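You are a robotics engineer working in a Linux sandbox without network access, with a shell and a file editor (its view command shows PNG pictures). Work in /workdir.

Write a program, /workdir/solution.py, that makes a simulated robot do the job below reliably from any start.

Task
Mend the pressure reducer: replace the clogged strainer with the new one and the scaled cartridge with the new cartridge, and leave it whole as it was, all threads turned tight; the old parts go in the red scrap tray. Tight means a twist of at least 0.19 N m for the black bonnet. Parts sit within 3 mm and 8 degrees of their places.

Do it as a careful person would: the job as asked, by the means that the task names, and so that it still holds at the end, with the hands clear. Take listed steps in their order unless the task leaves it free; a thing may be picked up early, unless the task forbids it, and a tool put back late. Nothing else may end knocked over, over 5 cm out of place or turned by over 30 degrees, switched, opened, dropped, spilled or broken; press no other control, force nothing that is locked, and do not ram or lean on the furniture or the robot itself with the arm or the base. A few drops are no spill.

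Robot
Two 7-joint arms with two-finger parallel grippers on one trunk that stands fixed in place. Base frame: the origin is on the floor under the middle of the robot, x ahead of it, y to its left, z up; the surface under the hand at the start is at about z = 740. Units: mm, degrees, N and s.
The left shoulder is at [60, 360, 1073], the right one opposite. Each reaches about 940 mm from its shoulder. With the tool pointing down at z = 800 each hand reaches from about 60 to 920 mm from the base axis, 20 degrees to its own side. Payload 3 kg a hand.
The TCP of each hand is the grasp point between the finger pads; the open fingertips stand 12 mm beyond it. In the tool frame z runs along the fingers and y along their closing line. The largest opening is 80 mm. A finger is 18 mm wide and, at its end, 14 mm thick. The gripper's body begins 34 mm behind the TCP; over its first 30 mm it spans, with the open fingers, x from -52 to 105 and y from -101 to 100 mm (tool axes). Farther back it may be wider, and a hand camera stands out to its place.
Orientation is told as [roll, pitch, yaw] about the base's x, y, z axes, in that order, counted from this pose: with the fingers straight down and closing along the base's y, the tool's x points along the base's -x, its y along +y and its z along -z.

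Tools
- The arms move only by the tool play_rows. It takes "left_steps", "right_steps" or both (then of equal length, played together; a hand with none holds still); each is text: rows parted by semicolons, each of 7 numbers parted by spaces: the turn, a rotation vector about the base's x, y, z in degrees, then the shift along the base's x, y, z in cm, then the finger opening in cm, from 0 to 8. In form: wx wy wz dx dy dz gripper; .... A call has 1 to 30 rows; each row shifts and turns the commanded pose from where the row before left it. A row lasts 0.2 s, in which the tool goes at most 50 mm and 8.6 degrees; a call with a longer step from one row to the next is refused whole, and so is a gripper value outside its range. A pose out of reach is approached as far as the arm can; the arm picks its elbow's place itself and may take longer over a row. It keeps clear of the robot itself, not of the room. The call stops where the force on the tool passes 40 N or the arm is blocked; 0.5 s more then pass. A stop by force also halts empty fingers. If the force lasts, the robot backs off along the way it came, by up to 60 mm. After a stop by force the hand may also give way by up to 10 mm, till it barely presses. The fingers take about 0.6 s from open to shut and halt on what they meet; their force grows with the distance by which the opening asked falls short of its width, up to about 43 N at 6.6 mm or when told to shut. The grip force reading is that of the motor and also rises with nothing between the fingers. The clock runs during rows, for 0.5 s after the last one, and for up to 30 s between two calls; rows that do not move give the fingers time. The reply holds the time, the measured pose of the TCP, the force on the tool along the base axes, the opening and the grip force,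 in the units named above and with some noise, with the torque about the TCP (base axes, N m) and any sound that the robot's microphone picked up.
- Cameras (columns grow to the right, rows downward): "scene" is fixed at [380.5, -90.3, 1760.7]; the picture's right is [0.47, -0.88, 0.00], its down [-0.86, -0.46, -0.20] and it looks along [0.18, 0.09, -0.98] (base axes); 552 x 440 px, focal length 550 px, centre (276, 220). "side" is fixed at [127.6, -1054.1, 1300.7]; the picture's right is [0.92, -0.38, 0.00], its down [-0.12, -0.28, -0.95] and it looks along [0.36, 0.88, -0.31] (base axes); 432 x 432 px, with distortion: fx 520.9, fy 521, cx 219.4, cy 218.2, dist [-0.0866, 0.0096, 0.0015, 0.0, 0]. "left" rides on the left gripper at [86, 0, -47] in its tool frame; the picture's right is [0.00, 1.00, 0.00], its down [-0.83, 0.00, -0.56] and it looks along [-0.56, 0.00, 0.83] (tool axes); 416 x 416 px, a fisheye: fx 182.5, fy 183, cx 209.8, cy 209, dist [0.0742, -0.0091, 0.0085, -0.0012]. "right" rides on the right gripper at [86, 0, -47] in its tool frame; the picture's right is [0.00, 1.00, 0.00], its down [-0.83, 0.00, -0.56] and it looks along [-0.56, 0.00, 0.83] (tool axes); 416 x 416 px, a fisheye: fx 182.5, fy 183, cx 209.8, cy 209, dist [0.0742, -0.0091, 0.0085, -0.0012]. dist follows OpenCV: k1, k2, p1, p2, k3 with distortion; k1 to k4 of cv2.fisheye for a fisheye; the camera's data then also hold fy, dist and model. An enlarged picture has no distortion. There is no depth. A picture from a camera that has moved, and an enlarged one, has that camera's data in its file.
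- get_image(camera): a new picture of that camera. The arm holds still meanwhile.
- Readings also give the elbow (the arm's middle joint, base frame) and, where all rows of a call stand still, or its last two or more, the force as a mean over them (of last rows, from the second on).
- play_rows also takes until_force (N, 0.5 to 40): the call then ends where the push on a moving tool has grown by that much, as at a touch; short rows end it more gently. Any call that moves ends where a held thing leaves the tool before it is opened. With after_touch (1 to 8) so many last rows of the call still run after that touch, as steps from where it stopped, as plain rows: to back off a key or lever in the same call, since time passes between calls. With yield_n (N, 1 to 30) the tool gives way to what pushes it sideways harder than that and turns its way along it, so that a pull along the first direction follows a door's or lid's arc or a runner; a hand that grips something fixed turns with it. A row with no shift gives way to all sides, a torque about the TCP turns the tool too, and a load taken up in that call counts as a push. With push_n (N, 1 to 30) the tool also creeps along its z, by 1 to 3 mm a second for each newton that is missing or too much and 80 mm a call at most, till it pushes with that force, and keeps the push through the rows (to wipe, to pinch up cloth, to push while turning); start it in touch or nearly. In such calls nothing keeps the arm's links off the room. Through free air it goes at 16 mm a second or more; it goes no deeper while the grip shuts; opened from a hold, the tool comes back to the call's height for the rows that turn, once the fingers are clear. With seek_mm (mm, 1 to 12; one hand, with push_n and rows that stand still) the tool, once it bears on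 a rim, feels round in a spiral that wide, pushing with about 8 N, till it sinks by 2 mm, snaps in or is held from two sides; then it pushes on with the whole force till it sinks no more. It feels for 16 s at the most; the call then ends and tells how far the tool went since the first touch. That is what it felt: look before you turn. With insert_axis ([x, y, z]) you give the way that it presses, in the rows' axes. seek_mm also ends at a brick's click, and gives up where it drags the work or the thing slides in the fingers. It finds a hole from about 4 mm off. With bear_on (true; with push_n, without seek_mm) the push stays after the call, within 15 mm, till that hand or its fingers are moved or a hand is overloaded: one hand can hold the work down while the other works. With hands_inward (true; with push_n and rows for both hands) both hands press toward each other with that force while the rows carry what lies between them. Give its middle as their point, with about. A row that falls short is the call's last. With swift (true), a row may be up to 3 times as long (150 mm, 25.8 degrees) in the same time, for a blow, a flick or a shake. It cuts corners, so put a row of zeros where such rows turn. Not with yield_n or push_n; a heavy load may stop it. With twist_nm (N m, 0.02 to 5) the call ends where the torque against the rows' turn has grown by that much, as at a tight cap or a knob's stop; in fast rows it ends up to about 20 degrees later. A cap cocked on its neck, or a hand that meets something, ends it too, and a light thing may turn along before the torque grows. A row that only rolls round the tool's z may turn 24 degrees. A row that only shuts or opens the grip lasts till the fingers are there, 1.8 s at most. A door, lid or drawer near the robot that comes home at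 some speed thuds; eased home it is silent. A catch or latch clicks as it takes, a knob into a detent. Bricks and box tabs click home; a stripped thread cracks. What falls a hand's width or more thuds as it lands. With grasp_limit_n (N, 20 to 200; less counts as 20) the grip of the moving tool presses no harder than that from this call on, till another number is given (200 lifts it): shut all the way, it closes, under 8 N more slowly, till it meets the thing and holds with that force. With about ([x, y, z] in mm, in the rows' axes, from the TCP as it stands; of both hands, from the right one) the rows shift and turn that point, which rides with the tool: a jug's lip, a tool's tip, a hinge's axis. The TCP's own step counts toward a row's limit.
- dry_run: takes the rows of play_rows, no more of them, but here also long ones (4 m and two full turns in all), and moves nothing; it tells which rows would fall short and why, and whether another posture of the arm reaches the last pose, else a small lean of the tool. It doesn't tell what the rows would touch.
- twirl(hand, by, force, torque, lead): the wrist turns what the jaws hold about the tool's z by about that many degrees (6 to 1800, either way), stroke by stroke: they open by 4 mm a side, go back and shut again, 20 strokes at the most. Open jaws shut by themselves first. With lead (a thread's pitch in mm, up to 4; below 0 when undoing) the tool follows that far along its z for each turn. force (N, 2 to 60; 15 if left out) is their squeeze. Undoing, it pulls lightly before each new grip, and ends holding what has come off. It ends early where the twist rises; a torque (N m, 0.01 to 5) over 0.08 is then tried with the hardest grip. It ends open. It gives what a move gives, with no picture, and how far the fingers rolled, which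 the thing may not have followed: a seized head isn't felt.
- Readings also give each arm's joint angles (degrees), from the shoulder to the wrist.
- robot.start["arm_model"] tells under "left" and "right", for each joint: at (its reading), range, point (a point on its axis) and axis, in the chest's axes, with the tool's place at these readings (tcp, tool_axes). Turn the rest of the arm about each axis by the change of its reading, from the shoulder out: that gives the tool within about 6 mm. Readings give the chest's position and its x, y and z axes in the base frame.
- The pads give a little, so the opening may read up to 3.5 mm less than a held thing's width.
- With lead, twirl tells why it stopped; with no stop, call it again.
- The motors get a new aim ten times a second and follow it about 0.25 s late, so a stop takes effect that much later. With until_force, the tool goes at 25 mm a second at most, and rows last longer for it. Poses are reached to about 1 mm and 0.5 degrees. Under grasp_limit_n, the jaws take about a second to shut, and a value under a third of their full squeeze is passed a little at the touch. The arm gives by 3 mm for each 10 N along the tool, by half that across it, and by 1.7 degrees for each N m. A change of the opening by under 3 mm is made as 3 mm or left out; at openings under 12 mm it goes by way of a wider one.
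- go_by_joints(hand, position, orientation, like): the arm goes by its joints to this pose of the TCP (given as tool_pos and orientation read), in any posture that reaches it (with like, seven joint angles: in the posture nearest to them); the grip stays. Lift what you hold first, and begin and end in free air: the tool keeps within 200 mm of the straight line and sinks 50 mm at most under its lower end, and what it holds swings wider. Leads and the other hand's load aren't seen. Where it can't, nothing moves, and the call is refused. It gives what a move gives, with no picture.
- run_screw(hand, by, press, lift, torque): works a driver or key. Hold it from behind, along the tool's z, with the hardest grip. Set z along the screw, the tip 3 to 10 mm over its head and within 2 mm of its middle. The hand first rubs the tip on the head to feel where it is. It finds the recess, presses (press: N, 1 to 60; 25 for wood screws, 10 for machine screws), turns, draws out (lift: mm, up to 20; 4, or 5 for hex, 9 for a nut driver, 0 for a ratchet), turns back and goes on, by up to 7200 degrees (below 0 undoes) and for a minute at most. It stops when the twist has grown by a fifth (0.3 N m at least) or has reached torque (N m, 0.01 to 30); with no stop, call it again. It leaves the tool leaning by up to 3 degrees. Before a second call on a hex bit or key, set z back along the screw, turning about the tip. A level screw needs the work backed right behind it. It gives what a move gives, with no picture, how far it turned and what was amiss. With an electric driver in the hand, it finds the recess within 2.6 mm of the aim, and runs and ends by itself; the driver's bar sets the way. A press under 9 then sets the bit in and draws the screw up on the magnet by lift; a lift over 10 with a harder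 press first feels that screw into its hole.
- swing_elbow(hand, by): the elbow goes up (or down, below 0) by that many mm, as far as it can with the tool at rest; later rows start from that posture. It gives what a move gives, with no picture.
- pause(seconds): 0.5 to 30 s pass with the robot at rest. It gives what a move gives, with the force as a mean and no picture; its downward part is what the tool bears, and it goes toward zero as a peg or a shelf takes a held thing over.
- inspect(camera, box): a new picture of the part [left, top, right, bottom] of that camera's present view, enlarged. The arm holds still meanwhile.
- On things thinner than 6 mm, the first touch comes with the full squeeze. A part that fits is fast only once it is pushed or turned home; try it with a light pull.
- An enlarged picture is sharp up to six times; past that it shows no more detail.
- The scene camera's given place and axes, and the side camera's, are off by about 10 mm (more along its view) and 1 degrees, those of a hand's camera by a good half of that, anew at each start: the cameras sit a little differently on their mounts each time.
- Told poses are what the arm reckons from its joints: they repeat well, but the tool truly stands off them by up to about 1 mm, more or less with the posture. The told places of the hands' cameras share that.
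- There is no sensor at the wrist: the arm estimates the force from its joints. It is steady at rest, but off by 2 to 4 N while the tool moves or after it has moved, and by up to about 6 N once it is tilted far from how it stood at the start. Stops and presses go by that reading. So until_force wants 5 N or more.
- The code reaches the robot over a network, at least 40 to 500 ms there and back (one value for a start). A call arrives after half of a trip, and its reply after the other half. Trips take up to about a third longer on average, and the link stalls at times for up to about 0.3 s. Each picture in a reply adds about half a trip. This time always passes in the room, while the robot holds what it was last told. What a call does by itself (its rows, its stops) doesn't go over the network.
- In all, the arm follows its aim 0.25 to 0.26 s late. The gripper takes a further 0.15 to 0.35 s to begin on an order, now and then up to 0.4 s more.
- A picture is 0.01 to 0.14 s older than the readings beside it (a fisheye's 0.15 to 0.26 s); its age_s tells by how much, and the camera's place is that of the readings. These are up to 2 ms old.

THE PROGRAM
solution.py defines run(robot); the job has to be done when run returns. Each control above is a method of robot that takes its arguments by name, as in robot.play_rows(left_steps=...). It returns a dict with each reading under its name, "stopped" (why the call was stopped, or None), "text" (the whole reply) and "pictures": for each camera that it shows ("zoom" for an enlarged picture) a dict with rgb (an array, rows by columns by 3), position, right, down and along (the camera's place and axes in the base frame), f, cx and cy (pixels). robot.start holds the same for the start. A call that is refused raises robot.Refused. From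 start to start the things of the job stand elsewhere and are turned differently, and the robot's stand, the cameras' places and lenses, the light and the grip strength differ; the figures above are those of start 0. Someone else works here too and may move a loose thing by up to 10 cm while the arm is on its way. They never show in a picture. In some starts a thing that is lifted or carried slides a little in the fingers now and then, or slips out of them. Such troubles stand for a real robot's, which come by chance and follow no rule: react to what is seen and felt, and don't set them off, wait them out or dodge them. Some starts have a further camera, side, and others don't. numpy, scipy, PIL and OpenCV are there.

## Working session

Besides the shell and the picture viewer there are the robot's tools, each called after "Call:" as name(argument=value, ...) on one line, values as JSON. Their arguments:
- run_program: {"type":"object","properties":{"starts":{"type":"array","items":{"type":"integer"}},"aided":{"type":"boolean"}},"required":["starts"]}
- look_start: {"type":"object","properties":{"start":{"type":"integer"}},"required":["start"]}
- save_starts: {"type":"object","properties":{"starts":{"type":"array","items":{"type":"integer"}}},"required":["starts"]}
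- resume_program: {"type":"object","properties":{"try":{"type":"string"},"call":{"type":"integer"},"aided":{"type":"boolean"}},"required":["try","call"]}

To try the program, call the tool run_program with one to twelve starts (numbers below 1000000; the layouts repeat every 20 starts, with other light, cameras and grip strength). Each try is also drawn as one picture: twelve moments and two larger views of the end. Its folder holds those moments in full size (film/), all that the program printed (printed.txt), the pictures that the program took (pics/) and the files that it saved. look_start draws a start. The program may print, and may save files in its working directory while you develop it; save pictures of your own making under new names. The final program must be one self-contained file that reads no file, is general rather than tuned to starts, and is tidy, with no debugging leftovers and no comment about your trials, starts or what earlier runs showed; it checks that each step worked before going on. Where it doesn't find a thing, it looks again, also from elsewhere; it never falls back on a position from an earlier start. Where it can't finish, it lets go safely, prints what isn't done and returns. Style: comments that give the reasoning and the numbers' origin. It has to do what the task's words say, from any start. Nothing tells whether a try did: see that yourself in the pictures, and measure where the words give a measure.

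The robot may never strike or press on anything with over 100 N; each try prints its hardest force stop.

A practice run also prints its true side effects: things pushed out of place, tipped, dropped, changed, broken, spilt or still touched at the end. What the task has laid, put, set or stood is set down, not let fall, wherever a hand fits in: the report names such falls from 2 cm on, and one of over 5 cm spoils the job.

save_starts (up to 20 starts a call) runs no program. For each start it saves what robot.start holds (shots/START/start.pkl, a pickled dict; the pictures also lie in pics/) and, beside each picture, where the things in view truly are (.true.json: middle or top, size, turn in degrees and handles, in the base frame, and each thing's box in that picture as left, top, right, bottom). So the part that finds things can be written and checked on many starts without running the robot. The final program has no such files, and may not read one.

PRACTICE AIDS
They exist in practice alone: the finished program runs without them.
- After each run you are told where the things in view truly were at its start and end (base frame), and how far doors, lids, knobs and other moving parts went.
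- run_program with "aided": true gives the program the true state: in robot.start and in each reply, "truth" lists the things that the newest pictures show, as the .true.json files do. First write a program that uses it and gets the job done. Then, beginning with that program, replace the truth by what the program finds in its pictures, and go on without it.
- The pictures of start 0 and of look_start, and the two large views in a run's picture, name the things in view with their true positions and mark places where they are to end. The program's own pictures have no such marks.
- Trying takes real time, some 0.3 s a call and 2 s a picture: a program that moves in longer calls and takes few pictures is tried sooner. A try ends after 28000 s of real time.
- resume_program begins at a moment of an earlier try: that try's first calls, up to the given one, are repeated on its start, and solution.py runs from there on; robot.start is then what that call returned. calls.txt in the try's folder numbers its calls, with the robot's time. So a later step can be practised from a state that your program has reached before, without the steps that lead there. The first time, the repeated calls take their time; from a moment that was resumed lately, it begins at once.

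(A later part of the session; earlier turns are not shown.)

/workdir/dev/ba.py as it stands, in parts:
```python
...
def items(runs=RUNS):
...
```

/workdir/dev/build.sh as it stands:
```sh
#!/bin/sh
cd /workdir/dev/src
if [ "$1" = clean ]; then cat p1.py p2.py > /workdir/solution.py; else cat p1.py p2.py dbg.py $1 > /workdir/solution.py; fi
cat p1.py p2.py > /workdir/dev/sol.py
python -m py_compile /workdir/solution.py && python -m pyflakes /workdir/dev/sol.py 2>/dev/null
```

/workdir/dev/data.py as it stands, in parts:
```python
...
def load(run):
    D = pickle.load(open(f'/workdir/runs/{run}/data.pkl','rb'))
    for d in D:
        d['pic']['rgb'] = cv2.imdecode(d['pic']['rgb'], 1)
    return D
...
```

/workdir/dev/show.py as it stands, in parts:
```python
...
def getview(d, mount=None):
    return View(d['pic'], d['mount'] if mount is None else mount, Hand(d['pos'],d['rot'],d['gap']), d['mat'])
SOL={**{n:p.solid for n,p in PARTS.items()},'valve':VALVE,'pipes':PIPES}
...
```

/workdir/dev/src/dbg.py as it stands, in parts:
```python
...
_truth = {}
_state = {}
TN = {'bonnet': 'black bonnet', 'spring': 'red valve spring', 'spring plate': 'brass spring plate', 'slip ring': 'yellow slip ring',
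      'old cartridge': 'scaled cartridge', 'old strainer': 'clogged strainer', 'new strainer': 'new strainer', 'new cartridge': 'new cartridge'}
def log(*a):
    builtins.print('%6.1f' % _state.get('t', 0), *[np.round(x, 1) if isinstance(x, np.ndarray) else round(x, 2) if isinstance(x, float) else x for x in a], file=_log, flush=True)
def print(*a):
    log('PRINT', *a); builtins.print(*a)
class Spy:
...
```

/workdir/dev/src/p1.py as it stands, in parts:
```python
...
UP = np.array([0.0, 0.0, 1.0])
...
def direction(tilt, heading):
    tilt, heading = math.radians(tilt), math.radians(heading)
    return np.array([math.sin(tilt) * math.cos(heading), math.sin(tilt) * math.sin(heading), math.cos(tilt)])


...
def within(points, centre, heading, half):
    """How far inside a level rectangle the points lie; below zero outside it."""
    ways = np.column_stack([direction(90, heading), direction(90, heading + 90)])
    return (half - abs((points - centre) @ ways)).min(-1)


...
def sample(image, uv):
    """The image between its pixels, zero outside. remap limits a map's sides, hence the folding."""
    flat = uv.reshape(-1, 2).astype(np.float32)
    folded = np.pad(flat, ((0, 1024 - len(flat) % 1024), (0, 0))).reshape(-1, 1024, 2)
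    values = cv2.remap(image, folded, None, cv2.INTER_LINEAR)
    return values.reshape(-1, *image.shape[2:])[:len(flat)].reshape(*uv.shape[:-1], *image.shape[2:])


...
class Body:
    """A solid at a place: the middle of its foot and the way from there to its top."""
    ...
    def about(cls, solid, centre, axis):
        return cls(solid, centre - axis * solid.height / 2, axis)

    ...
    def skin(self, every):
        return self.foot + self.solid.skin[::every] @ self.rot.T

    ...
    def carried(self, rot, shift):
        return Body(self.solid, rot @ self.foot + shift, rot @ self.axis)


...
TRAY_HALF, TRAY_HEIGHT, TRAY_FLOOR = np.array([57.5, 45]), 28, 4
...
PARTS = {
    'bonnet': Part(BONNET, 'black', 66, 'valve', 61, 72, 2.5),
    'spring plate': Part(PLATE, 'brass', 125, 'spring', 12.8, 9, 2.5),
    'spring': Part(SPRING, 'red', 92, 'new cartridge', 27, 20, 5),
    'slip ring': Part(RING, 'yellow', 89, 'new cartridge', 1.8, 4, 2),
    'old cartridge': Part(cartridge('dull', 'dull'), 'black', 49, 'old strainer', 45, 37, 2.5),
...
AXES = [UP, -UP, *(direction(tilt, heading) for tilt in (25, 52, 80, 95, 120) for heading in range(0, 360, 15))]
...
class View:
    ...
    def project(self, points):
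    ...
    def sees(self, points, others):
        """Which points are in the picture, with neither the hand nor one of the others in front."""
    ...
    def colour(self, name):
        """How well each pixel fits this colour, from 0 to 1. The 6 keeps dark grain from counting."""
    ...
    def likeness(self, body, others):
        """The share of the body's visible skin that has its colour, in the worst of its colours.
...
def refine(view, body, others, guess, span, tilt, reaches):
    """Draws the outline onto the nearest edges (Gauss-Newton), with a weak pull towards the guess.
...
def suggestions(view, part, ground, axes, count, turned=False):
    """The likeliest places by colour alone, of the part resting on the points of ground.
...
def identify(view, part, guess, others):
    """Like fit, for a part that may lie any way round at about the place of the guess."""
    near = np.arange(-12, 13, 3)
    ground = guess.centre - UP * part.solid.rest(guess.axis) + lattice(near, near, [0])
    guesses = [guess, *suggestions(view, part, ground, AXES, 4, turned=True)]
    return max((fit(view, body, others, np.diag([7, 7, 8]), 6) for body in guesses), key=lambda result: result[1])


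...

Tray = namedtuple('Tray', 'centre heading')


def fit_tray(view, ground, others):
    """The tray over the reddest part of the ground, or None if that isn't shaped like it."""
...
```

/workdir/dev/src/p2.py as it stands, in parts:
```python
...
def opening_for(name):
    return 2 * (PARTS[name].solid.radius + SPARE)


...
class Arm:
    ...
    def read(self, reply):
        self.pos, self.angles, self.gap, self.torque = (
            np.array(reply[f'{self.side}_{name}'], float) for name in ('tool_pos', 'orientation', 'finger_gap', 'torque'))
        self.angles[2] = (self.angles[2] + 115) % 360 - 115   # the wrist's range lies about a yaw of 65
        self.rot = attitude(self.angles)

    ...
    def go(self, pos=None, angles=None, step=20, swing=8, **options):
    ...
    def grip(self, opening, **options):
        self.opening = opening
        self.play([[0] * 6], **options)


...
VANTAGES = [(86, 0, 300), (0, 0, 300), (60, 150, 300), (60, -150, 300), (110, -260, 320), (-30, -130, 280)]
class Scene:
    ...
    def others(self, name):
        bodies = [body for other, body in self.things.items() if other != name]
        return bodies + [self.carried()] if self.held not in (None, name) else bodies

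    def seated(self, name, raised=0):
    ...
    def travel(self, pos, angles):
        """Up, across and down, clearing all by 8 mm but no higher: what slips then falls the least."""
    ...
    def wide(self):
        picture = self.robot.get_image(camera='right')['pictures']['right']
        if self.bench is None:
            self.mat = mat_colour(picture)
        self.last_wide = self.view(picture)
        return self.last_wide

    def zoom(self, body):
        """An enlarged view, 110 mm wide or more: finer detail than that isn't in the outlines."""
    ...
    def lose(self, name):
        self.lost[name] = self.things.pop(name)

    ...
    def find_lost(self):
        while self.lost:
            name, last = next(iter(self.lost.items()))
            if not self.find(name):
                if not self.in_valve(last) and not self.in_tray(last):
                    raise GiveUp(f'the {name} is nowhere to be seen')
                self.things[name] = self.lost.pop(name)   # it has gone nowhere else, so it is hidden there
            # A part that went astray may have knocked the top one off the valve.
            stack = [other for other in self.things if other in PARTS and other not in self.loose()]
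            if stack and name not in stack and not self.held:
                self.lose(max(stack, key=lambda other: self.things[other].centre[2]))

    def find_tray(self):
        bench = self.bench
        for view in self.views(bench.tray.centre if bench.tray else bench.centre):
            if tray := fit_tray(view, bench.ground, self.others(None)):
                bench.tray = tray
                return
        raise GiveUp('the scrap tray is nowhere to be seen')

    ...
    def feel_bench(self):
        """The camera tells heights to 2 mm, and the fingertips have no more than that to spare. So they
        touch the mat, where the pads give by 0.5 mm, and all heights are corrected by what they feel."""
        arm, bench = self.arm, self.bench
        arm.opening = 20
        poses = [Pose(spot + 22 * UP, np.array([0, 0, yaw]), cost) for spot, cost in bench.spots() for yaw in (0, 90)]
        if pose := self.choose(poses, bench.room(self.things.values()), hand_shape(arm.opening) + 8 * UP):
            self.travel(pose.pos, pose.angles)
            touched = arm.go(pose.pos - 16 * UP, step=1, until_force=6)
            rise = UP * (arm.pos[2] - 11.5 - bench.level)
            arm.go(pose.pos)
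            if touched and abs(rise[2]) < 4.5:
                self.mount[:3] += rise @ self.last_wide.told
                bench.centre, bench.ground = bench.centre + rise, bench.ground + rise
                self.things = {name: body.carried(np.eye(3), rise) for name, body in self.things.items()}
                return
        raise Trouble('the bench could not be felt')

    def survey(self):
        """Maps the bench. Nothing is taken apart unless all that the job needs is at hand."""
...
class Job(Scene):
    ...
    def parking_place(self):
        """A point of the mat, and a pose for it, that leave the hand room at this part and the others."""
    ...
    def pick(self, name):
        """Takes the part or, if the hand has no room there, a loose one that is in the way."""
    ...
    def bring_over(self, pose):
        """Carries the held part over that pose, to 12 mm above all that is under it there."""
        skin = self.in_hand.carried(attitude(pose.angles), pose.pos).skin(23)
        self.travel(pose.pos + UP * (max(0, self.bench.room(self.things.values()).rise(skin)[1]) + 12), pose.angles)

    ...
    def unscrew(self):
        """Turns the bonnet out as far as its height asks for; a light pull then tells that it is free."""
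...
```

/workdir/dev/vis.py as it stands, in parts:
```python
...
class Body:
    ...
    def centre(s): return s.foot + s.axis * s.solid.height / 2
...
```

```bash
cd /workdir/runs/018_start0; cut -c1-200 log.txt | awk '$1>1010' | grep -v "^ *[0-9.]*     fit .* sc 0.[0-2]" | head -70; cd ../018_start2;  grep -E "SURVEY|PRINT|FIND|found|twist|>>" log.txt | cut -c1-150 | head -70
```

```text
1013.3      >> [535.0, -35.3, 884.8] [-0.2, -0.1, 93.1] 36.3 [-2.9, -0.7, -0.6] ['stopped in row 5 (right hand): the torque grew by the amount asked; the commanded pose is now the measured one']
1019.7       twist -0.04
1023.0       twist -0.19
1024.5       twist -0.07
1026.0       twist -0.27
1027.4       twist -0.07
1028.9       twist 0.02
1030.4       twist 0.06
1031.8       twist -0.05
1091.9      >> [535.1, -34.8, 880.2] [0.0, 0.0, 57.3] 36.3 [-1.4, -0.1, -0.4] ['stopped in row 9 (right hand): the torque grew by the amount asked; the commanded pose is now the measured one']
1098.6       twist -0.07
1101.7       twist 0.22
1103.2       twist 0.35
1104.7       twist 0.18
1106.2       twist -0.09
1108.2       twist 0.45
1109.6       twist 0.54
1111.6       twist 0.32
1111.6     fit #212 bonnet sc 0.56 foot [535.6 -34.1 807. ] tilt 0.5 shift [-0.1  0.6 -0.1] err [0.2 0.8 1. ] 0
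1111.6   release bonnet [535.1 -34.4 880.4] [ 0.   0.1 49.5] 36.3
1117.1     fit #213 bonnet sc 0.58 foot [536.  -34.3 806.9] tilt 0.5 shift [-0.  -0.3 -0.2] err [0.6 0.6 0.9] 0
1117.1 FIND OLD CARTRIDGE [535.  -34.5 933.8] [ 0.   0.1 48.4] 61.1
1134.5     fit #221 old cartridge sc 0.36 foot [506.3 187.3 744.9] tilt 0.3 shift [  0.1   0.3 -16.4] err [0.1 0.3 1.4] 0
1134.5     fit #221 old cartridge sc 0.36 foot [506.3 187.3 744.9] tilt 0.3 shift [  3.1   0.3 -16.4] err [0.1 0.3 1.4] 0
1189.6     fit #244 old cartridge sc 0.33 foot [ 376.7 -195.6  754.4] tilt 80.7 hd -90 shift [2.2 2.7 0.3] err [-129.4 -411.8  -13.9] 0
1218.6   found False cpu 62.47
1218.6 FIND OLD STRAINER [ 505.7 -164.5 1020.4] [0.  0.2 0. ] 61.1
1218.6     fit #260 old strainer sc 0.53 foot [461.  174.6 743.4] tilt 0.9 shift [ 2.1  0.  -1.4] err [ 2.7  0.5 -0.1] 0
1218.6   found True cpu 1.65
1218.6 FIND SPRING PLATE [ 505.7 -164.5 1020.4] [0.  0.2 0. ] 61.1
1296.9     fit #298 spring plate sc 0.3 foot [552.1  33.8 805.5] tilt 116.5 hd 106 shift [1.9 2.7 1. ] err [ 15.3  79.3 -75.4] 0
1310.6     fit #303 spring plate sc 0.32 foot [522.1 130.5 762.5] tilt 120.6 hd 90 shift [-1.4  2.4  4.9] err [ -11.9  175.9 -119.1] 0
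1310.6     fit #303 spring plate sc 0.35 foot [523.7 143.2 746.8] tilt 52.1 hd -106 shift [0.8 0.4 0.5] err [ -12.8  170.9 -122.4] 0
1310.6     fit #303 spring plate sc 0.31 foot [518.5 136.2 742.4] tilt 24.3 hd -32 shift [-1.2 -0.7 -1.1] err [ -11.7  169.8 -123.6] 0
1310.6     fit #303 spring plate sc 0.35 foot [526.  137.2 742.5] tilt 24.4 hd -166 shift [-1.9 -1.4 -1. ] err [ -12.4  172.1 -123.5] 0
1320.3   found False cpu 42.16
1320.3 FIND BONNET [ 505.5 -164.4 1021.1] [0. 0. 0.] 61.1
1320.3     fit #313 bonnet sc 0.61 foot [536.8 -34.6 806.5] tilt 0.4 shift [ 0.9 -0.1 -0.4] err [1.4 0.5 0.5] 0
1320.3     fit #313 bonnet sc 0.6 foot [536.8 -34.5 806.4] tilt 0.4 shift [-2.1 -3.1 -0.4] err [1.4 0.5 0.4] 0
1320.3   found True cpu 4.2
1320.3 PRINT Done.
1334.3 END bonnet [535.0, -35.0, 857.0] 0
1334.3 END spring [534.0, -36.0, 852.0] 0
1334.3 END spring plate [534.0, -36.0, 876.0] 0
1334.3 END slip ring [534.0, -36.0, 833.0] 0
1334.3 END old cartridge [506.0, 187.0, 773.0] 0
1334.3 END old strainer [458.0, 174.0, 763.0] 0
1334.3 END new strainer [534.0, -35.0, 803.0] 0
1334.3 END new cartridge [534.0, -36.0, 818.0] 0
  46.8 FIND NEW STRAINER [ 620.8  -35.9 1037.8] [-0.2  0.1  0. ] 80.1
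  46.8   found True cpu 2.88
  46.8 FIND NEW CARTRIDGE [ 620.8  -35.9 1037.8] [-0.2  0.1  0. ] 80.1
  46.8   found True cpu 4.02
  70.6      >> [599.0, 108.6, 751.9] [0.2, -0.1, 0.0] 20.1 [-0.6, -0.2, 1.9] ['stopped in row 12 (right hand): the force on the tool changed by as muc
  71.7 SURVEY [534.9 -35.1 740.4] mount [-1.7, 4.03, 5.05, -0.03, -0.06, -0.01] pipes 89
 296.7 FIND OLD CARTRIDGE [444.  156.8 863.1] [ 0.  -0.1 65. ] 50.3
 391.1   found False cpu 69.62
 391.1 FIND OLD STRAINER [ 505.2 -164.9 1020.5] [0.1 0.1 0.1] 50.3
 391.1   found True cpu 1.89
 450.8 PRINT Trouble: it is not where it was
 457.3 FIND NEW STRAINER [449.8  -9.4 853.7] [  0.    0.  159.7] 70.4
 472.1   found True cpu 9.78
 482.9 PRINT Trouble: it is not where it was
 489.4 FIND NEW STRAINER [448.8  -8.9 853.6] [  0.1 -14.9   6.2] 70.4
 501.6   found True cpu 10.28
 512.4 PRINT Trouble: it is not where it was
 518.9 FIND NEW STRAINER [449.8  -9.7 852.6] [  0.  -14.7  24.3] 70.4
 518.9   found True cpu 6.15
 530.4 PRINT Trouble: the new strainer may have been moved
 537.0 FIND NEW STRAINER [520.6 -72.8 904.4] [ 0.3 14.9 -8.3] 70.4
 537.0   found True cpu 2.95
 547.9 PRINT Trouble: it is not where it was
 554.2 FIND NEW STRAINER [450.2 -10.6 859.7] [  0.   -0.1 -82. ] 70.4
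 567.5   found True cpu 11.0
 580.8 PRINT Trouble: it is not where it was
 587.3 FIND NEW STRAINER [450.7  -9.9 849.6] [ -0.3 -14.8 -66.6] 70.4
 587.3   found True cpu 4.12
 684.8      >> [535.2, -33.3, 843.6] [0.1, -0.1, 79.9] 36.4 [0.7, 2.0, 2.3] ['stopped in row 19 (right hand): the force on the tool changed by as much
 747.4      >> [534.8, -34.2, 890.7] [0.0, 0.0, 35.3] 12.9 [0.3, 1.7, 0.2] ['stopped in row 10 (right hand): the force on the tool changed by as much 
 883.5      >> [534.9, -34.8, 879.7] [-0.1, -0.4, -38.8] 35.0 [-0.4, 1.8, 0.9] ['stopped in row 16 (right hand): the torque grew by the amount asked; 
 890.4       twist 0.17
 893.2       twist 0.36
 894.5       twist 0.17
 895.8       twist 0.81
 897.1       twist 0.51
 898.5       twist 0.44
 899.8       twist 0.3
 901.1       twist 0.31
 908.5      >> [534.3, -33.9, 880.2] [0.0, 0.1, 134.0] 36.0 [0.2, 0.8, -0.1] ['stopped in row 2 (right hand): the torque grew by the amount asked; the
 914.3       twist -0.06
 917.4       twist 0.15
 918.7       twist 0.39
 920.0       twist 0.76
 921.3       twist 0.58
 922.6       twist 0.49
 923.9       twist 0.42
 925.2       twist 0.14
 930.6 FIND OLD CARTRIDGE [534.3 -34.2 933.1] [ 0.  -0.1 48.5] 61.0
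1017.8   found False cpu 61.43
1017.8 FIND OLD STRAINER [ 504.9 -165.  1020.4] [-0.4  0.   0. ] 61.0
1017.8   found True cpu 1.58
1017.8 FIND SPRING PLATE [ 504.9 -165.  1020.4] [-0.4  0.   0. ] 61.0
1098.8   found False cpu 39.78
1098.8 FIND BONNET [ 505.  -165.  1020.8] [ 0.1 -0.1 -0.1] 61.0
1098.8   found True cpu 3.7
1098.8 PRINT Done.
```

```bash
cd /workdir/dev; cat show.py data.py; export OMP_NUM_THREADS=1 OPENBLAS_NUM_THREADS=1; python show.py 018_start0 16,18,69,70,71,221 raw
```

```text
import sys,pickle
from data import *
from sol import *
def getview(d, mount=None):
    return View(d['pic'], d['mount'] if mount is None else mount, Hand(d['pos'],d['rot'],d['gap']), d['mat'])
SOL={**{n:p.solid for n,p in PARTS.items()},'valve':VALVE,'pipes':PIPES}
def others(d,name):
    o=[Body(SOL[n],*fa) for n,fa in d['things'].items() if n!=name]
    if d['held'] not in (None,name): o.append(Body(SOL[d['held']],*d['carried']))
    return o
def draw(view, body, others=[], scale=1, col=(0,255,255), im=None):
    if im is None: im=cv2.resize((255*(view.rgb/255.)**0.7).astype(np.uint8),None,fx=scale,fy=scale,interpolation=cv2.INTER_CUBIC)
    if body is not None:
        for u,v in view.outline(body,others,1.5)[0]: cv2.circle(im,(int((u+.5)*scale),int((v+.5)*scale)),0,col,-1)
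    return im
if __name__=='__main__':
    D=load(sys.argv[1]); ims=[];lab=[]
    for k in map(int,sys.argv[2].split(',')):
        d=D[k]; v=getview(d); im=draw(v,None)
        if len(sys.argv)<4:
            for n,gf,ga,f,a,sc in d['fits'][-1:]: draw(v,Body(SOL[n],f,a),others(d,n),im=im)
        ims.append(im); lab.append('#%d %s %s'%(k,d['tag'],[round(float(f[-1]),2) for f in d['fits']]))
    sheet(ims,'/tmp/a.png',min(4,len(ims)),1.0,lab)
import pickle, cv2, numpy as np, glob
def load(run):
    D = pickle.load(open(f'/workdir/runs/{run}/data.pkl','rb'))
    for d in D:
        d['pic']['rgb'] = cv2.imdecode(d['pic']['rgb'], 1)
    return D
def sheet(ims, out, cols=4, scale=1.0, labels=None):
    ims=[cv2.resize(i,None,fx=scale,fy=scale,interpolation=cv2.INTER_AREA if scale<1 else cv2.INTER_CUBIC) for i in ims]
    H=max(i.shape[0] for i in ims); W=max(i.shape[1] for i in ims)
    rows=(len(ims)+cols-1)//cols
    M=np.zeros((H*rows,W*cols,3),np.uint8)
    for k,i in enumerate(ims):
        if i.ndim==2: i=np.dstack([i]*3)
        i=np.ascontiguousarray(i)
        if labels: cv2.putText(i,str(labels[k]),(3,12),cv2.FONT_HERSHEY_SIMPLEX,0.4,(255,255,0),1,cv2.LINE_AA)
        M[(k//cols)*H:(k//cols)*H+i.shape[0],(k%cols)*W:(k%cols)*W+i.shape[1]]=i
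    cv2.imwrite(out,M[:,:,::-1])
RUNS=['012_start12']+[f'013_start{k}' for k in (0,1,3,4,5,6,7,8,9,10,11,13)]
```

View /tmp/a.png

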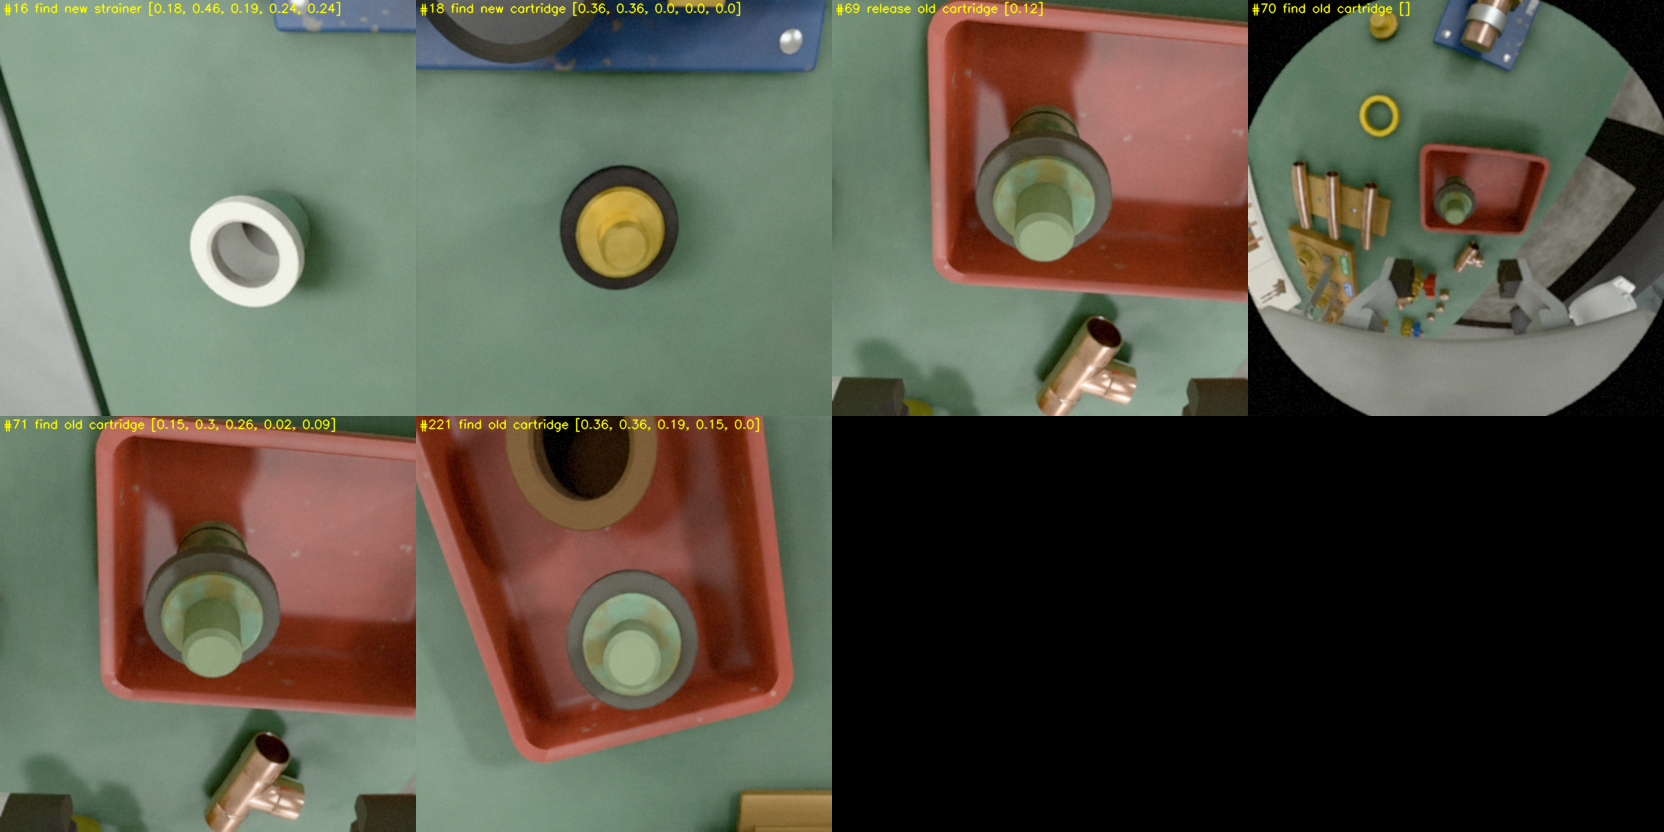

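```bash
cd /workdir/dev; export OMP_NUM_THREADS=1 OPENBLAS_NUM_THREADS=1
python - <<'E'
import re
p=open('src/p1.py').read()
p=p.replace('''Tray = namedtuple('Tray', 'centre heading')
''','''class Tray(namedtuple('Tray', 'centre heading')):
    def inside(self, points):
        """Whether the points lie in its walls."""
        return (abs(within(points, *self, TRAY_HALF) - 3) < 3) & (points[..., 2] < self.centre[2] + TRAY_HEIGHT)
''')
p=p.replace("guesses = [guess, *suggestions(view, part, ground, AXES, 4, turned=True)]","guesses = [guess, *suggestions(view, part, ground, [UP], 1), *suggestions(view, part, ground, AXES, 4, turned=True)]")
open('src/p1.py','w').write(p)
p=open('src/p2.py').read()
p=p.replace('''        bodies = [body for other, body in self.things.items() if other != name]
        return bodies + [self.carried()] if self.held not in (None, name) else bodies
''','''        """All that may hide the named thing."""
        bodies = [body for other, body in self.things.items() if other != name]
        if self.held not in (None, name):
            bodies.append(self.carried())
        return bodies + [self.bench.tray] if self.bench.tray and name != 'tray' else bodies
''')
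p=p.replace("fit_tray(view, bench.ground, self.others(None))","fit_tray(view, bench.ground, self.others('tray'))")
p=p.replace('''                bench.centre, bench.ground = bench.centre + rise, bench.ground + rise
''','''                bench.centre, bench.ground = bench.centre + rise, bench.ground + rise
                bench.tray = Tray(bench.tray.centre + rise, bench.tray.heading)
''')
p=p.replace("self.lose(max(stack, key=lambda other: self.things[other].centre[2]))","self.lose(max(stack, key=lambda other: self.things[other].skin(61)[:, 2].max()))")
open('src/p2.py','w').write(p)
E
cat > src/x2.py <<'E'

# drop every part on purpose and photograph it where it lands
def run(robot):
    spy = Spy(robot); job = Job(spy)
    rng = np.random.default_rng(int(abs(robot.start['right_tool_pos'][0]) * 10))
    def shots(name):
        for k in range(4):
            c = np.array(_truth[TN[name]]['centre'], float)
            if c[2] < 700: return
            pos, ang = [(job.bench.centre + VANTAGES[0], [0, 0, 0]), (np.array([c[0] + 40, c[1], 930]), [0, 0, 0]),
                        (np.array([c[0], c[1], 880]), [0, 0, rng.uniform(-50, 180)]), (np.array([c[0], c[1], 880]), [0, 0, rng.uniform(-50, 180)])][k]
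            job.travel(pos, ang)
            _state['tag'] = 'shot %s' % name
            job.wide()
            c = np.array(_truth[TN[name]]['centre'], float)
            job.zoom(Body.about(PARTS[name].solid, c + rng.normal(0, 3, 3), UP))
        log('LANDED', name, _truth[TN[name]])
        job.things[name] = Body.about(PARTS[name].solid, c, UP)
        if _truth[TN[name]]['tilt'] > 10: job.things[name] = Body.about(PARTS[name].solid, c, direction(90, 0))
    try:
        job.survey()
        for name in ['new cartridge', 'new strainer', 'bonnet', 'spring plate', 'spring', 'slip ring', 'old cartridge', 'old strainer']:
            try:
                job.pick(name)
                if name == 'bonnet': job.unscrew()
                spot, pose = job.parking_place()
                job.bring_over(pose)
                job.arm.go(job.arm.aim + UP * rng.uniform(35, 90))
                job.arm.go(angles=job.arm.aim_angles + [0, rng.choice([12, 25, 40]), 0])
                job.arm.grip(opening_for(name)); job.held = None
                job.arm.read(spy.pause(seconds=3))
                job.wide()
                shots(name)
            except Trouble as t:
                log('TROUBLE', t); job.held = None; job.arm.grip(70); job.arm.go(job.arm.aim + 50 * UP); job.wide()
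    except Exception:
        log(traceback.format_exc()); builtins.print(traceback.format_exc()[-600:])
    finally:
        pickle.dump(_data, open('data.pkl', 'wb'))
        pickle.dump(vars(job.bench), open('benchall.pkl', 'wb')) if not setattr(job.bench, 'tray', tuple(job.bench.tray)) else 0
E
./build.sh x2.py
python - <<'E'
from show import *
D=load('018_start0')
for k in (221,67,68):
  d=D[k]; v=getview(d); n,gf,ga,f,a,sc=d['fits'][0]; b=Body(SOL[n],f,a); o=others(d,n)
  body,s=refine(v,b,o,b,np.eye(3)*5,3,(2,1.5)); print(s, v.likeness(b,o))
  pts,paint=b.skin(5),b.solid.paint[::5]; seen=v.sees(pts,[b,*o])
  for c in b.solid.colours:
    uv=v.project(pts[seen&(paint==c)]); print(c,sample(v.colour(c),uv).mean(), [np.percentile(sample(t,uv),[10,50,90]).round(2) for t in v.maps['tones']])
E
```

```text
0.6126698311150934 0.38873103
black 0.38265532 [array([0.3 , 0.44, 0.79]), array([-0.04,  0.05,  0.1 ]), array([-0.14,  0.05,  0.18])]
dull 1.0 [array([0.1 , 0.15, 0.25]), array([-0.24, -0.11, -0.05]), array([0.09, 0.33, 0.59])]
0.6119854129286061 0.61521286
black 0.6473721 [array([0.34, 0.4 , 0.85]), array([-0.44, -0.27, -0.13]), array([-0.71, -0.43,  0.02])]
dull 0.85398895 [array([0.02, 0.22, 0.46]), array([-0.75, -0.31, -0.05]), array([-0.58, -0.04,  0.44])]
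0.5912599113963269 0.656619
black 0.660174 [array([0.35, 0.41, 0.78]), array([-0.46, -0.3 , -0.15]), array([-0.77, -0.56, -0.22])]
dull 0.7859451 [array([0.03, 0.27, 0.54]), array([-0.76, -0.39, -0.06]), array([-0.7 , -0.19,  0.26])]
```

Call:
run_program(starts=[1,4,6,8,11,13], aided=true)

```text
start 1: the program ran to its end; ended at 522 s after 334 calls; force stops 0; side effects: pv strainer old was dropped, not set down; pv cartridge old was dropped, not set down; picture: runs/019_start1/film.png
truly, at the start (base frame, mm): new strainer middle [481.0, -183.0, 759.0], turned 10.0 degrees; new cartridge middle [585.0, -136.0, 769.0], turned -48.0 degrees; black bonnet middle [485.0, -35.0, 857.0], turned -90.0 degrees; scrap top [421.0, 160.0, 744.0], turned -109.0 degrees; long cut tube middle [542.0, 260.0, 754.0], turned 0.0 degrees; red scrap tray middle [421.0, 160.0, 754.0], turned -109.0 degrees; long cut tube middle [590.0, 260.0, 754.0], turned 0.0 degrees; long cut tube middle [638.0, 260.0, 754.0], turned 0.0 degrees; red-handled ball valve middle [454.0, 349.0, 765.0], turned -84.0 degrees
truly, at the end (base frame, mm): new strainer middle [555.0, 19.0, 759.0], turned 55.0 degrees; new cartridge middle [569.0, -71.0, 769.0], turned -34.0 degrees; yellow slip ring middle [597.0, 72.0, 744.0], turned 179.0 degrees; red valve spring middle [562.0, -147.0, 752.0], turned -11.0 degrees; brass spring plate middle [565.0, -306.0, 751.0], turned -52.0 degrees; black bonnet middle [693.0, -123.0, 762.0], turned -82.0 degrees; clogged strainer middle [696.0, 124.0, 757.0], turned -172.0 degrees; scaled cartridge middle [610.0, -32.0, 769.0], turned -90.0 degrees; scrap top [421.0, 160.0, 744.0], turned -109.0 degrees; pressure reducer leaflet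 middle [823.0, -10.0, 873.0], turned -83.0 degrees; long cut tube middle [638.0, 260.0, 754.0], turned 0.0 degrees; long cut tube middle [590.0, 260.0, 754.0], turned 0.0 degrees; long cut tube middle [542.0, 260.0, 754.0], turned 0.0 degrees; blue-handled ball valve middle [434.0, 562.0, 765.0], turned -98.0 degrees; bright end cap middle [400.0, 505.0, 747.0], turned 90.0 degrees; bright end cap middle [394.0, 450.0, 747.0], turned 90.0 degrees
    raise Trouble('the arm fell short')
<run_path>.Trouble: the arm fell short

During handling of the above exception, another exception occurred:

Traceback (most recent call last):
  File "solution.py", line 1473, in run
    log('TROUBLE', t); job.held = None; job.arm.grip(70); job.arm.go(job.arm.aim + 50 * UP); job.wide()
                                                          ~~~~~~~~~~^^^^^^^^^^^^^^^^^^^^^^^
  File "solution.py", line 1391, in g
    r = f(self, *a, **k)
  File "solution.py", line 757, in go
    raise Trouble('the arm fell short')
<run_path>.Trouble: the arm fell short

start 4: the program ran to its end; ended at 282 s after 170 calls; force stops 0; side effects: none; picture: runs/019_start4/film.png
truly, at the start (base frame, mm): new strainer middle [457.0, -12.0, 759.0], turned -73.0 degrees; new cartridge middle [439.0, -93.0, 769.0], turned 178.0 degrees; black bonnet middle [535.0, 15.0, 857.0], turned -90.0 degrees; scrap top [667.0, 31.0, 744.0], turned 124.0 degrees; long cut tube middle [592.0, 310.0, 754.0], turned 0.0 degrees; long cut tube middle [640.0, 310.0, 754.0], turned 0.0 degrees; blue soldering case middle [745.0, -470.0, 759.0], turned -90.0 degrees; long cut tube middle [688.0, 310.0, 754.0], turned 0.0 degrees; bright copper tee middle [447.0, 336.0, 749.0], turned 175.0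 degrees; red-handled ball valve middle [504.0, 399.0, 765.0], turned -84.0 degrees; red scrap tray middle [667.0, 31.0, 754.0], turned 124.0 degrees
truly, at the end (base frame, mm): new strainer middle [399.0, 144.0, 757.0], turned -76.0 degrees; new cartridge middle [624.0, -63.0, 757.0], turned 152.0 degrees; yellow slip ring middle [535.0, 15.0, 833.0], turned -90.0 degrees; red valve spring middle [535.0, 15.0, 852.0], turned -90.0 degrees; brass spring plate middle [535.0, 15.0, 876.0], turned -90.0 degrees; black bonnet middle [651.0, 131.0, 791.0], turned -86.0 degrees; clogged strainer middle [535.0, 15.0, 803.0], turned -90.0 degrees; scaled cartridge middle [535.0, 15.0, 818.0], turned -90.0 degrees; scrap top [668.0, 31.0, 744.0], turned 123.0 degrees; pressure reducer leaflet middle [866.0, 19.0, 873.0], turned -90.0 degrees; red scrap tray middle [668.0, 31.0, 754.0], turned 123.0 degrees; long cut tube middle [688.0, 310.0, 754.0], turned 0.0 degrees; long cut tube middle [640.0, 310.0, 754.0], turned 0.0 degrees; long cut tube middle [592.0, 310.0, 754.0], turned 0.0 degrees; bright end cap middle [444.0, 500.0, 747.0], turned 90.0 degrees; bright end cap middle [452.0, 445.0, 747.0], turned 90.0 degrees
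    raise Trouble('the arm fell short')
<run_path>.Trouble: the arm fell short

During handling of the above exception, another exception occurred:

Traceback (most recent call last):
  File "solution.py", line 1473, in run
    log('TROUBLE', t); job.held = None; job.arm.grip(70); job.arm.go(job.arm.aim + 50 * UP); job.wide()
                                                          ~~~~~~~~~~^^^^^^^^^^^^^^^^^^^^^^^
  File "solution.py", line 1391, in g
    r = f(self, *a, **k)
  File "solution.py", line 757, in go
    raise Trouble('the arm fell short')
<run_path>.Trouble: the arm fell short

start 6: the program ran to its end; ended at 99 s after 64 calls; force stops 0; side effects: none; picture: runs/019_start6/film.png
truly, at the start (base frame, mm): new strainer middle [457.0, -44.0, 759.0], turned 60.0 degrees; new cartridge middle [646.0, -158.0, 769.0], turned -4.0 degrees; black bonnet middle [585.0, 15.0, 857.0], turned -90.0 degrees; scrap top [534.0, 195.0, 744.0], turned -101.0 degrees; long cut tube middle [642.0, 310.0, 754.0], turned 0.0 degrees; long cut tube middle [690.0, 310.0, 754.0], turned 0.0 degrees; red scrap tray middle [534.0, 195.0, 754.0], turned -101.0 degrees; long cut tube middle [738.0, 310.0, 754.0], turned 0.0 degrees; red-handled ball valve middle [554.0, 399.0, 765.0], turned -84.0 degrees; bright copper tee middle [497.0, 336.0, 749.0], turned 175.0 degrees; bright end cap middle [502.0, 445.0, 747.0], turned 90.0 degrees; bright copper elbow middle [568.0, 506.0, 749.0], turned 155.0 degrees; pressure reducer leaflet middle [863.0, -13.0, 873.0], turned -89.0 degrees
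truly, at the end (base frame, mm): new strainer middle [457.0, -44.0, 759.0], turned 60.0 degrees; new cartridge middle [672.0, -48.0, 757.0], turned -31.0 degrees; black bonnet middle [585.0, 15.0, 857.0], turned -90.0 degrees; scrap top [534.0, 195.0, 744.0], turned -101.0 degrees; pressure reducer leaflet middle [863.0, -13.0, 873.0], turned -89.0 degrees; red scrap tray middle [534.0, 195.0, 754.0], turned -101.0 degrees; long cut tube middle [642.0, 310.0, 754.0], turned 0.0 degrees; long cut tube middle [690.0, 310.0, 754.0], turned 0.0 degrees; bright end cap middle [494.0, 500.0, 747.0], turned 90.0 degrees; long cut tube middle [738.0, 310.0, 754.0], turned 0.0 degrees; bright end cap middle [502.0, 445.0, 747.0], turned 90.0 degrees; bright end cap middle [500.0, 555.0, 747.0], turned 90.0 degrees; red-handled ball valve middle [554.0, 399.0, 765.0], turned -84.0 degrees; blue-handled ball valve middle [534.0, 612.0, 765.0], turned -98.0 degrees; bright copper elbow middle [568.0, 506.0, 749.0], turned 155.0 degrees; bright copper tee middle [497.0, 336.0, 749.0], turned 175.0 degrees
    raise Trouble('the arm fell short')
<run_path>.Trouble: the arm fell short

During handling of the above exception, another exception occurred:

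Traceback (most recent call last):
  File "solution.py", line 1473, in run
    log('TROUBLE', t); job.held = None; job.arm.grip(70); job.arm.go(job.arm.aim + 50 * UP); job.wide()
                                                          ~~~~~~~~~~^^^^^^^^^^^^^^^^^^^^^^^
  File "solution.py", line 1391, in g
    r = f(self, *a, **k)
  File "solution.py", line 757, in go
    raise Trouble('the arm fell short')
<run_path>.Trouble: the arm fell short

start 8: the program ran to its end; ended at 367 s after 207 calls; force stops 0; side effects: none; picture: runs/019_start8/film.png
truly, at the start (base frame, mm): new strainer middle [425.0, -87.0, 759.0], turned -178.0 degrees; new cartridge middle [549.0, -234.0, 769.0], turned 153.0 degrees; black bonnet middle [535.0, -85.0, 857.0], turned -90.0 degrees; scrap top [491.0, 93.0, 744.0], turned -86.0 degrees; long cut tube middle [640.0, 210.0, 754.0], turned 0.0 degrees; long cut tube middle [592.0, 210.0, 754.0], turned 0.0 degrees; long cut tube middle [688.0, 210.0, 754.0], turned 0.0 degrees; red-handled ball valve middle [504.0, 299.0, 765.0], turned -84.0 degrees; red scrap tray middle [491.0, 93.0, 754.0], turned -86.0 degrees
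truly, at the end (base frame, mm): new strainer middle [565.0, 41.0, 757.0], turned 157.0 degrees; new cartridge middle [627.0, -22.0, 757.0], turned 158.0 degrees; yellow slip ring middle [535.0, -85.0, 833.0], turned -90.0 degrees; red valve spring middle [535.0, -85.0, 852.0], turned -90.0 degrees; brass spring plate middle [589.0, 67.0, 751.0], turned -111.0 degrees; black bonnet middle [474.0, -105.0, 794.0], turned -129.0 degrees; clogged strainer middle [535.0, -85.0, 803.0], turned -90.0 degrees; scaled cartridge middle [535.0, -85.0, 818.0], turned -90.0 degrees; scrap top [491.0, 94.0, 744.0], turned -86.0 degrees; red scrap tray middle [491.0, 94.0, 754.0], turned -86.0 degrees; long cut tube middle [640.0, 210.0, 754.0], turned 0.0 degrees; long cut tube middle [592.0, 210.0, 754.0], turned 0.0 degrees; pressure reducer leaflet middle [809.0, -82.0, 873.0], turned -107.0 degrees; long cut tube middle [688.0, 210.0, 754.0], turned 0.0 degrees; bright copper tee middle [447.0, 236.0, 749.0], turned 175.0 degrees; red-handled ball valve middle [504.0, 299.0, 765.0], turned -84.0 degrees
    raise Trouble('the arm fell short')
<run_path>.Trouble: the arm fell short

During handling of the above exception, another exception occurred:

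Traceback (most recent call last):
  File "solution.py", line 1473, in run
    log('TROUBLE', t); job.held = None; job.arm.grip(70); job.arm.go(job.arm.aim + 50 * UP); job.wide()
                                                          ~~~~~~~~~~^^^^^^^^^^^^^^^^^^^^^^^
  File "solution.py", line 1391, in g
    r = f(self, *a, **k)
  File "solution.py", line 757, in go
    raise Trouble('the arm fell short')
<run_path>.Trouble: the arm fell short

start 11: the program ran to its end; ended at 274 s after 168 calls; force stops 0; side effects: none; picture: runs/019_start11/film.png
truly, at the start (base frame, mm): new strainer middle [693.0, 26.0, 759.0], turned -14.0 degrees; new cartridge middle [679.0, -174.0, 769.0], turned 154.0 degrees; black bonnet middle [535.0, -85.0, 857.0], turned -90.0 degrees; scrap top [481.0, 118.0, 744.0], turned -98.0 degrees; red-handled ball valve middle [504.0, 299.0, 765.0], turned -84.0 degrees; long cut tube middle [592.0, 210.0, 754.0], turned 0.0 degrees; bright copper tee middle [447.0, 236.0, 749.0], turned 175.0 degrees; long cut tube middle [640.0, 210.0, 754.0], turned 0.0 degrees; red scrap tray middle [481.0, 118.0, 754.0], turned -98.0 degrees; bright end cap middle [452.0, 345.0, 747.0], turned 90.0 degrees; long cut tube middle [688.0, 210.0, 754.0], turned 0.0 degrees; bright copper elbow middle [518.0, 406.0, 749.0], turned 155.0 degrees; bright end cap middle [444.0, 400.0, 747.0], turned 90.0 degrees
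truly, at the end (base frame, mm): new strainer middle [650.0, -120.0, 757.0], turned -78.0 degrees; new cartridge middle [692.0, -179.0, 757.0], turned -160.0 degrees; yellow slip ring middle [536.0, -85.0, 833.0], turned -90.0 degrees; red valve spring middle [536.0, -85.0, 852.0], turned -90.0 degrees; brass spring plate middle [536.0, -85.0, 876.0], turned -90.0 degrees; black bonnet middle [739.0, 3.0, 762.0], turned -85.0 degrees; clogged strainer middle [536.0, -85.0, 803.0], turned -90.0 degrees; scaled cartridge middle [536.0, -85.0, 818.0], turned -90.0 degrees; scrap top [481.0, 118.0, 744.0], turned -98.0 degrees; pressure reducer leaflet middle [903.0, -68.0, 873.0], turned -88.0 degrees; long cut tube middle [688.0, 210.0, 754.0], turned 0.0 degrees; long cut tube middle [640.0, 210.0, 754.0], turned 0.0 degrees; blue-handled ball valve middle [484.0, 512.0, 765.0], turned -98.0 degrees; long cut tube middle [592.0, 210.0, 754.0], turned 0.0 degrees; bright end cap middle [450.0, 455.0, 747.0], turned 90.0 degrees; bright end cap middle [444.0, 400.0, 747.0], turned 90.0 degrees
    raise Trouble('the arm fell short')
<run_path>.Trouble: the arm fell short

During handling of the above exception, another exception occurred:

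Traceback (most recent call last):
  File "solution.py", line 1473, in run
    log('TROUBLE', t); job.held = None; job.arm.grip(70); job.arm.go(job.arm.aim + 50 * UP); job.wide()
                                                          ~~~~~~~~~~^^^^^^^^^^^^^^^^^^^^^^^
  File "solution.py", line 1391, in g
    r = f(self, *a, **k)
  File "solution.py", line 757, in go
    raise Trouble('the arm fell short')
<run_path>.Trouble: the arm fell short

start 13: the program ran to its end; ended at 333 s after 200 calls; force stops 0; side effects: none; picture: runs/019_start13/film.png
truly, at the start (base frame, mm): new strainer middle [442.0, -42.0, 759.0], turned -111.0 degrees; new cartridge middle [616.0, 20.0, 769.0], turned 67.0 degrees; black bonnet middle [535.0, -85.0, 857.0], turned -90.0 degrees; scrap top [473.0, 123.0, 744.0], turned -71.0 degrees; red-handled ball valve middle [504.0, 299.0, 765.0], turned -84.0 degrees; long cut tube middle [592.0, 210.0, 754.0], turned 0.0 degrees; red scrap tray middle [473.0, 123.0, 754.0], turned -71.0 degrees; bright copper tee middle [447.0, 236.0, 749.0], turned 175.0 degrees; long cut tube middle [640.0, 210.0, 754.0], turned 0.0 degrees; long cut tube middle [688.0, 210.0, 754.0], turned 0.0 degrees; bright end cap middle [452.0, 345.0, 747.0], turned 90.0 degrees
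truly, at the end (base frame, mm): new strainer middle [609.0, 10.0, 757.0], turned -121.0 degrees; new cartridge middle [680.0, -147.0, 757.0], turned -42.0 degrees; yellow slip ring middle [535.0, -85.0, 833.0], turned -90.0 degrees; red valve spring middle [587.0, -124.0, 752.0], turned -178.0 degrees; brass spring plate middle [620.0, -47.0, 751.0], turned 118.0 degrees; black bonnet middle [611.0, 71.0, 791.0], turned -85.0 degrees; clogged strainer middle [535.0, -85.0, 803.0], turned -90.0 degrees; scaled cartridge middle [535.0, -85.0, 818.0], turned -90.0 degrees; scrap top [473.0, 123.0, 744.0], turned -71.0 degrees; red scrap tray middle [473.0, 123.0, 754.0], turned -71.0 degrees; long cut tube middle [592.0, 210.0, 754.0], turned 0.0 degrees; long cut tube middle [640.0, 210.0, 754.0], turned 0.0 degrees; long cut tube middle [688.0, 210.0, 754.0], turned 0.0 degrees; bright copper tee middle [447.0, 236.0, 749.0], turned 175.0 degrees; pressure reducer leaflet middle [910.0, -65.0, 873.0], turned -102.0 degrees; blue-handled ball valve middle [484.0, 512.0, 765.0], turned -98.0 degrees
```

```bash
cd /workdir/runs; grep -B8 -m1 TROUBLE 019_start6/log.txt | cut -c1-260; grep -B4 -m1 TROUBLE 019_start4/log.txt | cut -c1-260; grep -h LANDED 019_*/log.txt | cut -c1-260 | head -3; grep -h SURVEY 019_*/log.txt; grep -h -A1 "feel_bench" 019_*/log.txt | grep -c .; grep -h -B1 SURVEY 019_*/log.txt | grep ">>" | cut -c1-90; tail -5 019_start6/calls.txt | cut -c1-400
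```

```text
  42.6     chose [649.7 158.8 761.2] [0 0 0] cost 6.3 clear 20
  67.0      >> [650.1, 158.8, 753.2] [0.0, -0.1, -0.1] 20.2 [-2.0, 1.3, 1.7] ['stopped in row 13 (right hand): the force on the tool changed by as much as was asked; the commanded pose now ']
  68.0 SURVEY [585.7  14.8 741.7] mount [-0.99, 2.46, 0.86, -0.07, -0.5, -0.67] pipes 88
  68.0 PICK NEW CARTRIDGE [649.  158.2 760.6] [ 0.1  0.3 -0.1] 20.2
  68.0     chose [ 646.3 -158.5  797.5] [0 0 5] cost 0.22 clear 20
  75.2     fit #20 new cartridge sc 0.77 foot [ 647.4 -158.1  740.9] tilt 0.2 shift [0.9 0.3 0.4] err [ 1.3 -0.1  1.4] 0
  81.3     chose [665.7 -49.2 798.6] [0. 0. 5.] cost 0.05 clear 16
  81.3   spot [ 80. -64.   0.] [0. 0. 5.] cpu 0.34
  96.4 TROUBLE the arm fell short
 184.9     fit #43 bonnet sc 0.61 foot [534.5  15.7 806.3] tilt 0.2 shift [ 0.2  0.2 -0.3] err [-0.3  0.6  0.3] 0
 250.4     chose [614.7 128.  813.9] [  0.   0. 185.] cost 1.85 clear 20
 250.4   spot [ 80. 112.   0.] [  0.   0. 185.] cpu 0.42
 267.1      >> [614.8, 127.8, 904.2] [0.2, 24.7, -175.0] 60.9 [-2.3, 1.2, 1.6] ['heard: thud']
 280.2 TROUBLE the arm fell short
 110.5 LANDED new cartridge {'name': 'new cartridge', 'centre': [569.0, -71.0, 769.0], 'size': [37.0, 37.0, 59.0], 'yaw': -34.0, 'tilt': 0, 'foot_top_z': [740.0, 799.0]}
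 159.0 LANDED new strainer {'name': 'new strainer', 'centre': [555.0, 19.0, 759.0], 'size': [37.0, 37.0, 39.0], 'yaw': 55.0, 'tilt': 0, 'foot_top_z': [740.0, 779.0]}
 277.5 LANDED bonnet {'name': 'black bonnet', 'centre': [693.0, -123.0, 762.0], 'size': [49.0, 49.0, 102.0], 'yaw': -82.0, 'tilt': 97, 'foot_top_z': [732.0, 792.0]}
  71.2 SURVEY [485.5 -34.9 741. ] mount [-2.53, 0.73, -18.19, 0.09, -0.11, -0.29] pipes 89
  70.5 SURVEY [535.2 -84.8 740.9] mount [-1.09, -1.08, -16.07, 0.2, -0.42, -0.12] pipes 89
  76.0 SURVEY [534.4 -85.1 739.7] mount [1.26, 2.67, -4.25, -0.02, -0.19, -0.29] pipes 91
  68.0 SURVEY [534.4  15.5 740.6] mount [0.08, -2.56, 4.27, 0.14, -0.14, 0.03] pipes 91
  68.0 SURVEY [585.7  14.8 741.7] mount [-0.99, 2.46, 0.86, -0.07, -0.5, -0.67] pipes 88
  84.2 SURVEY [534.7 -84.8 741.1] mount [0.67, 1.32, 6.47, -0.14, 0.47, -0.21] pipes 89
17
  70.2      >> [550.0, 109.1, 752.5] [0.0, -0.1, -0.1] 20.8 [0.4, -0.8, 0.7] ['stopped in 
  69.5      >> [599.4, 59.3, 752.4] [0.0, 0.0, 0.1] 19.6 [1.4, 2.0, 0.6] ['stopped in row 
  74.9      >> [694.1, -53.6, 751.2] [0.1, -0.1, -0.1] 19.5 [-0.7, -0.4, 1.1] ['stopped in
  67.0      >> [598.5, 159.6, 752.1] [0.0, 0.1, 0.1] 19.8 [0.7, -0.3, 1.5] ['stopped in ro
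  67.0      >> [650.1, 158.8, 753.2] [0.0, -0.1, -0.1] 20.2 [-2.0, 1.3, 1.7] ['stopped in 
  83.1      >> [598.7, 59.6, 752.6] [0.1, -0.2, -0.1] 20.0 [0.0, 0.6, 0.7] ['stopped in ro
60 94.7 s pause
61 95.0 s get_image
62 96.4 s play_rows
63 97.6 s play_rows
64 98.5 s play_rows
```

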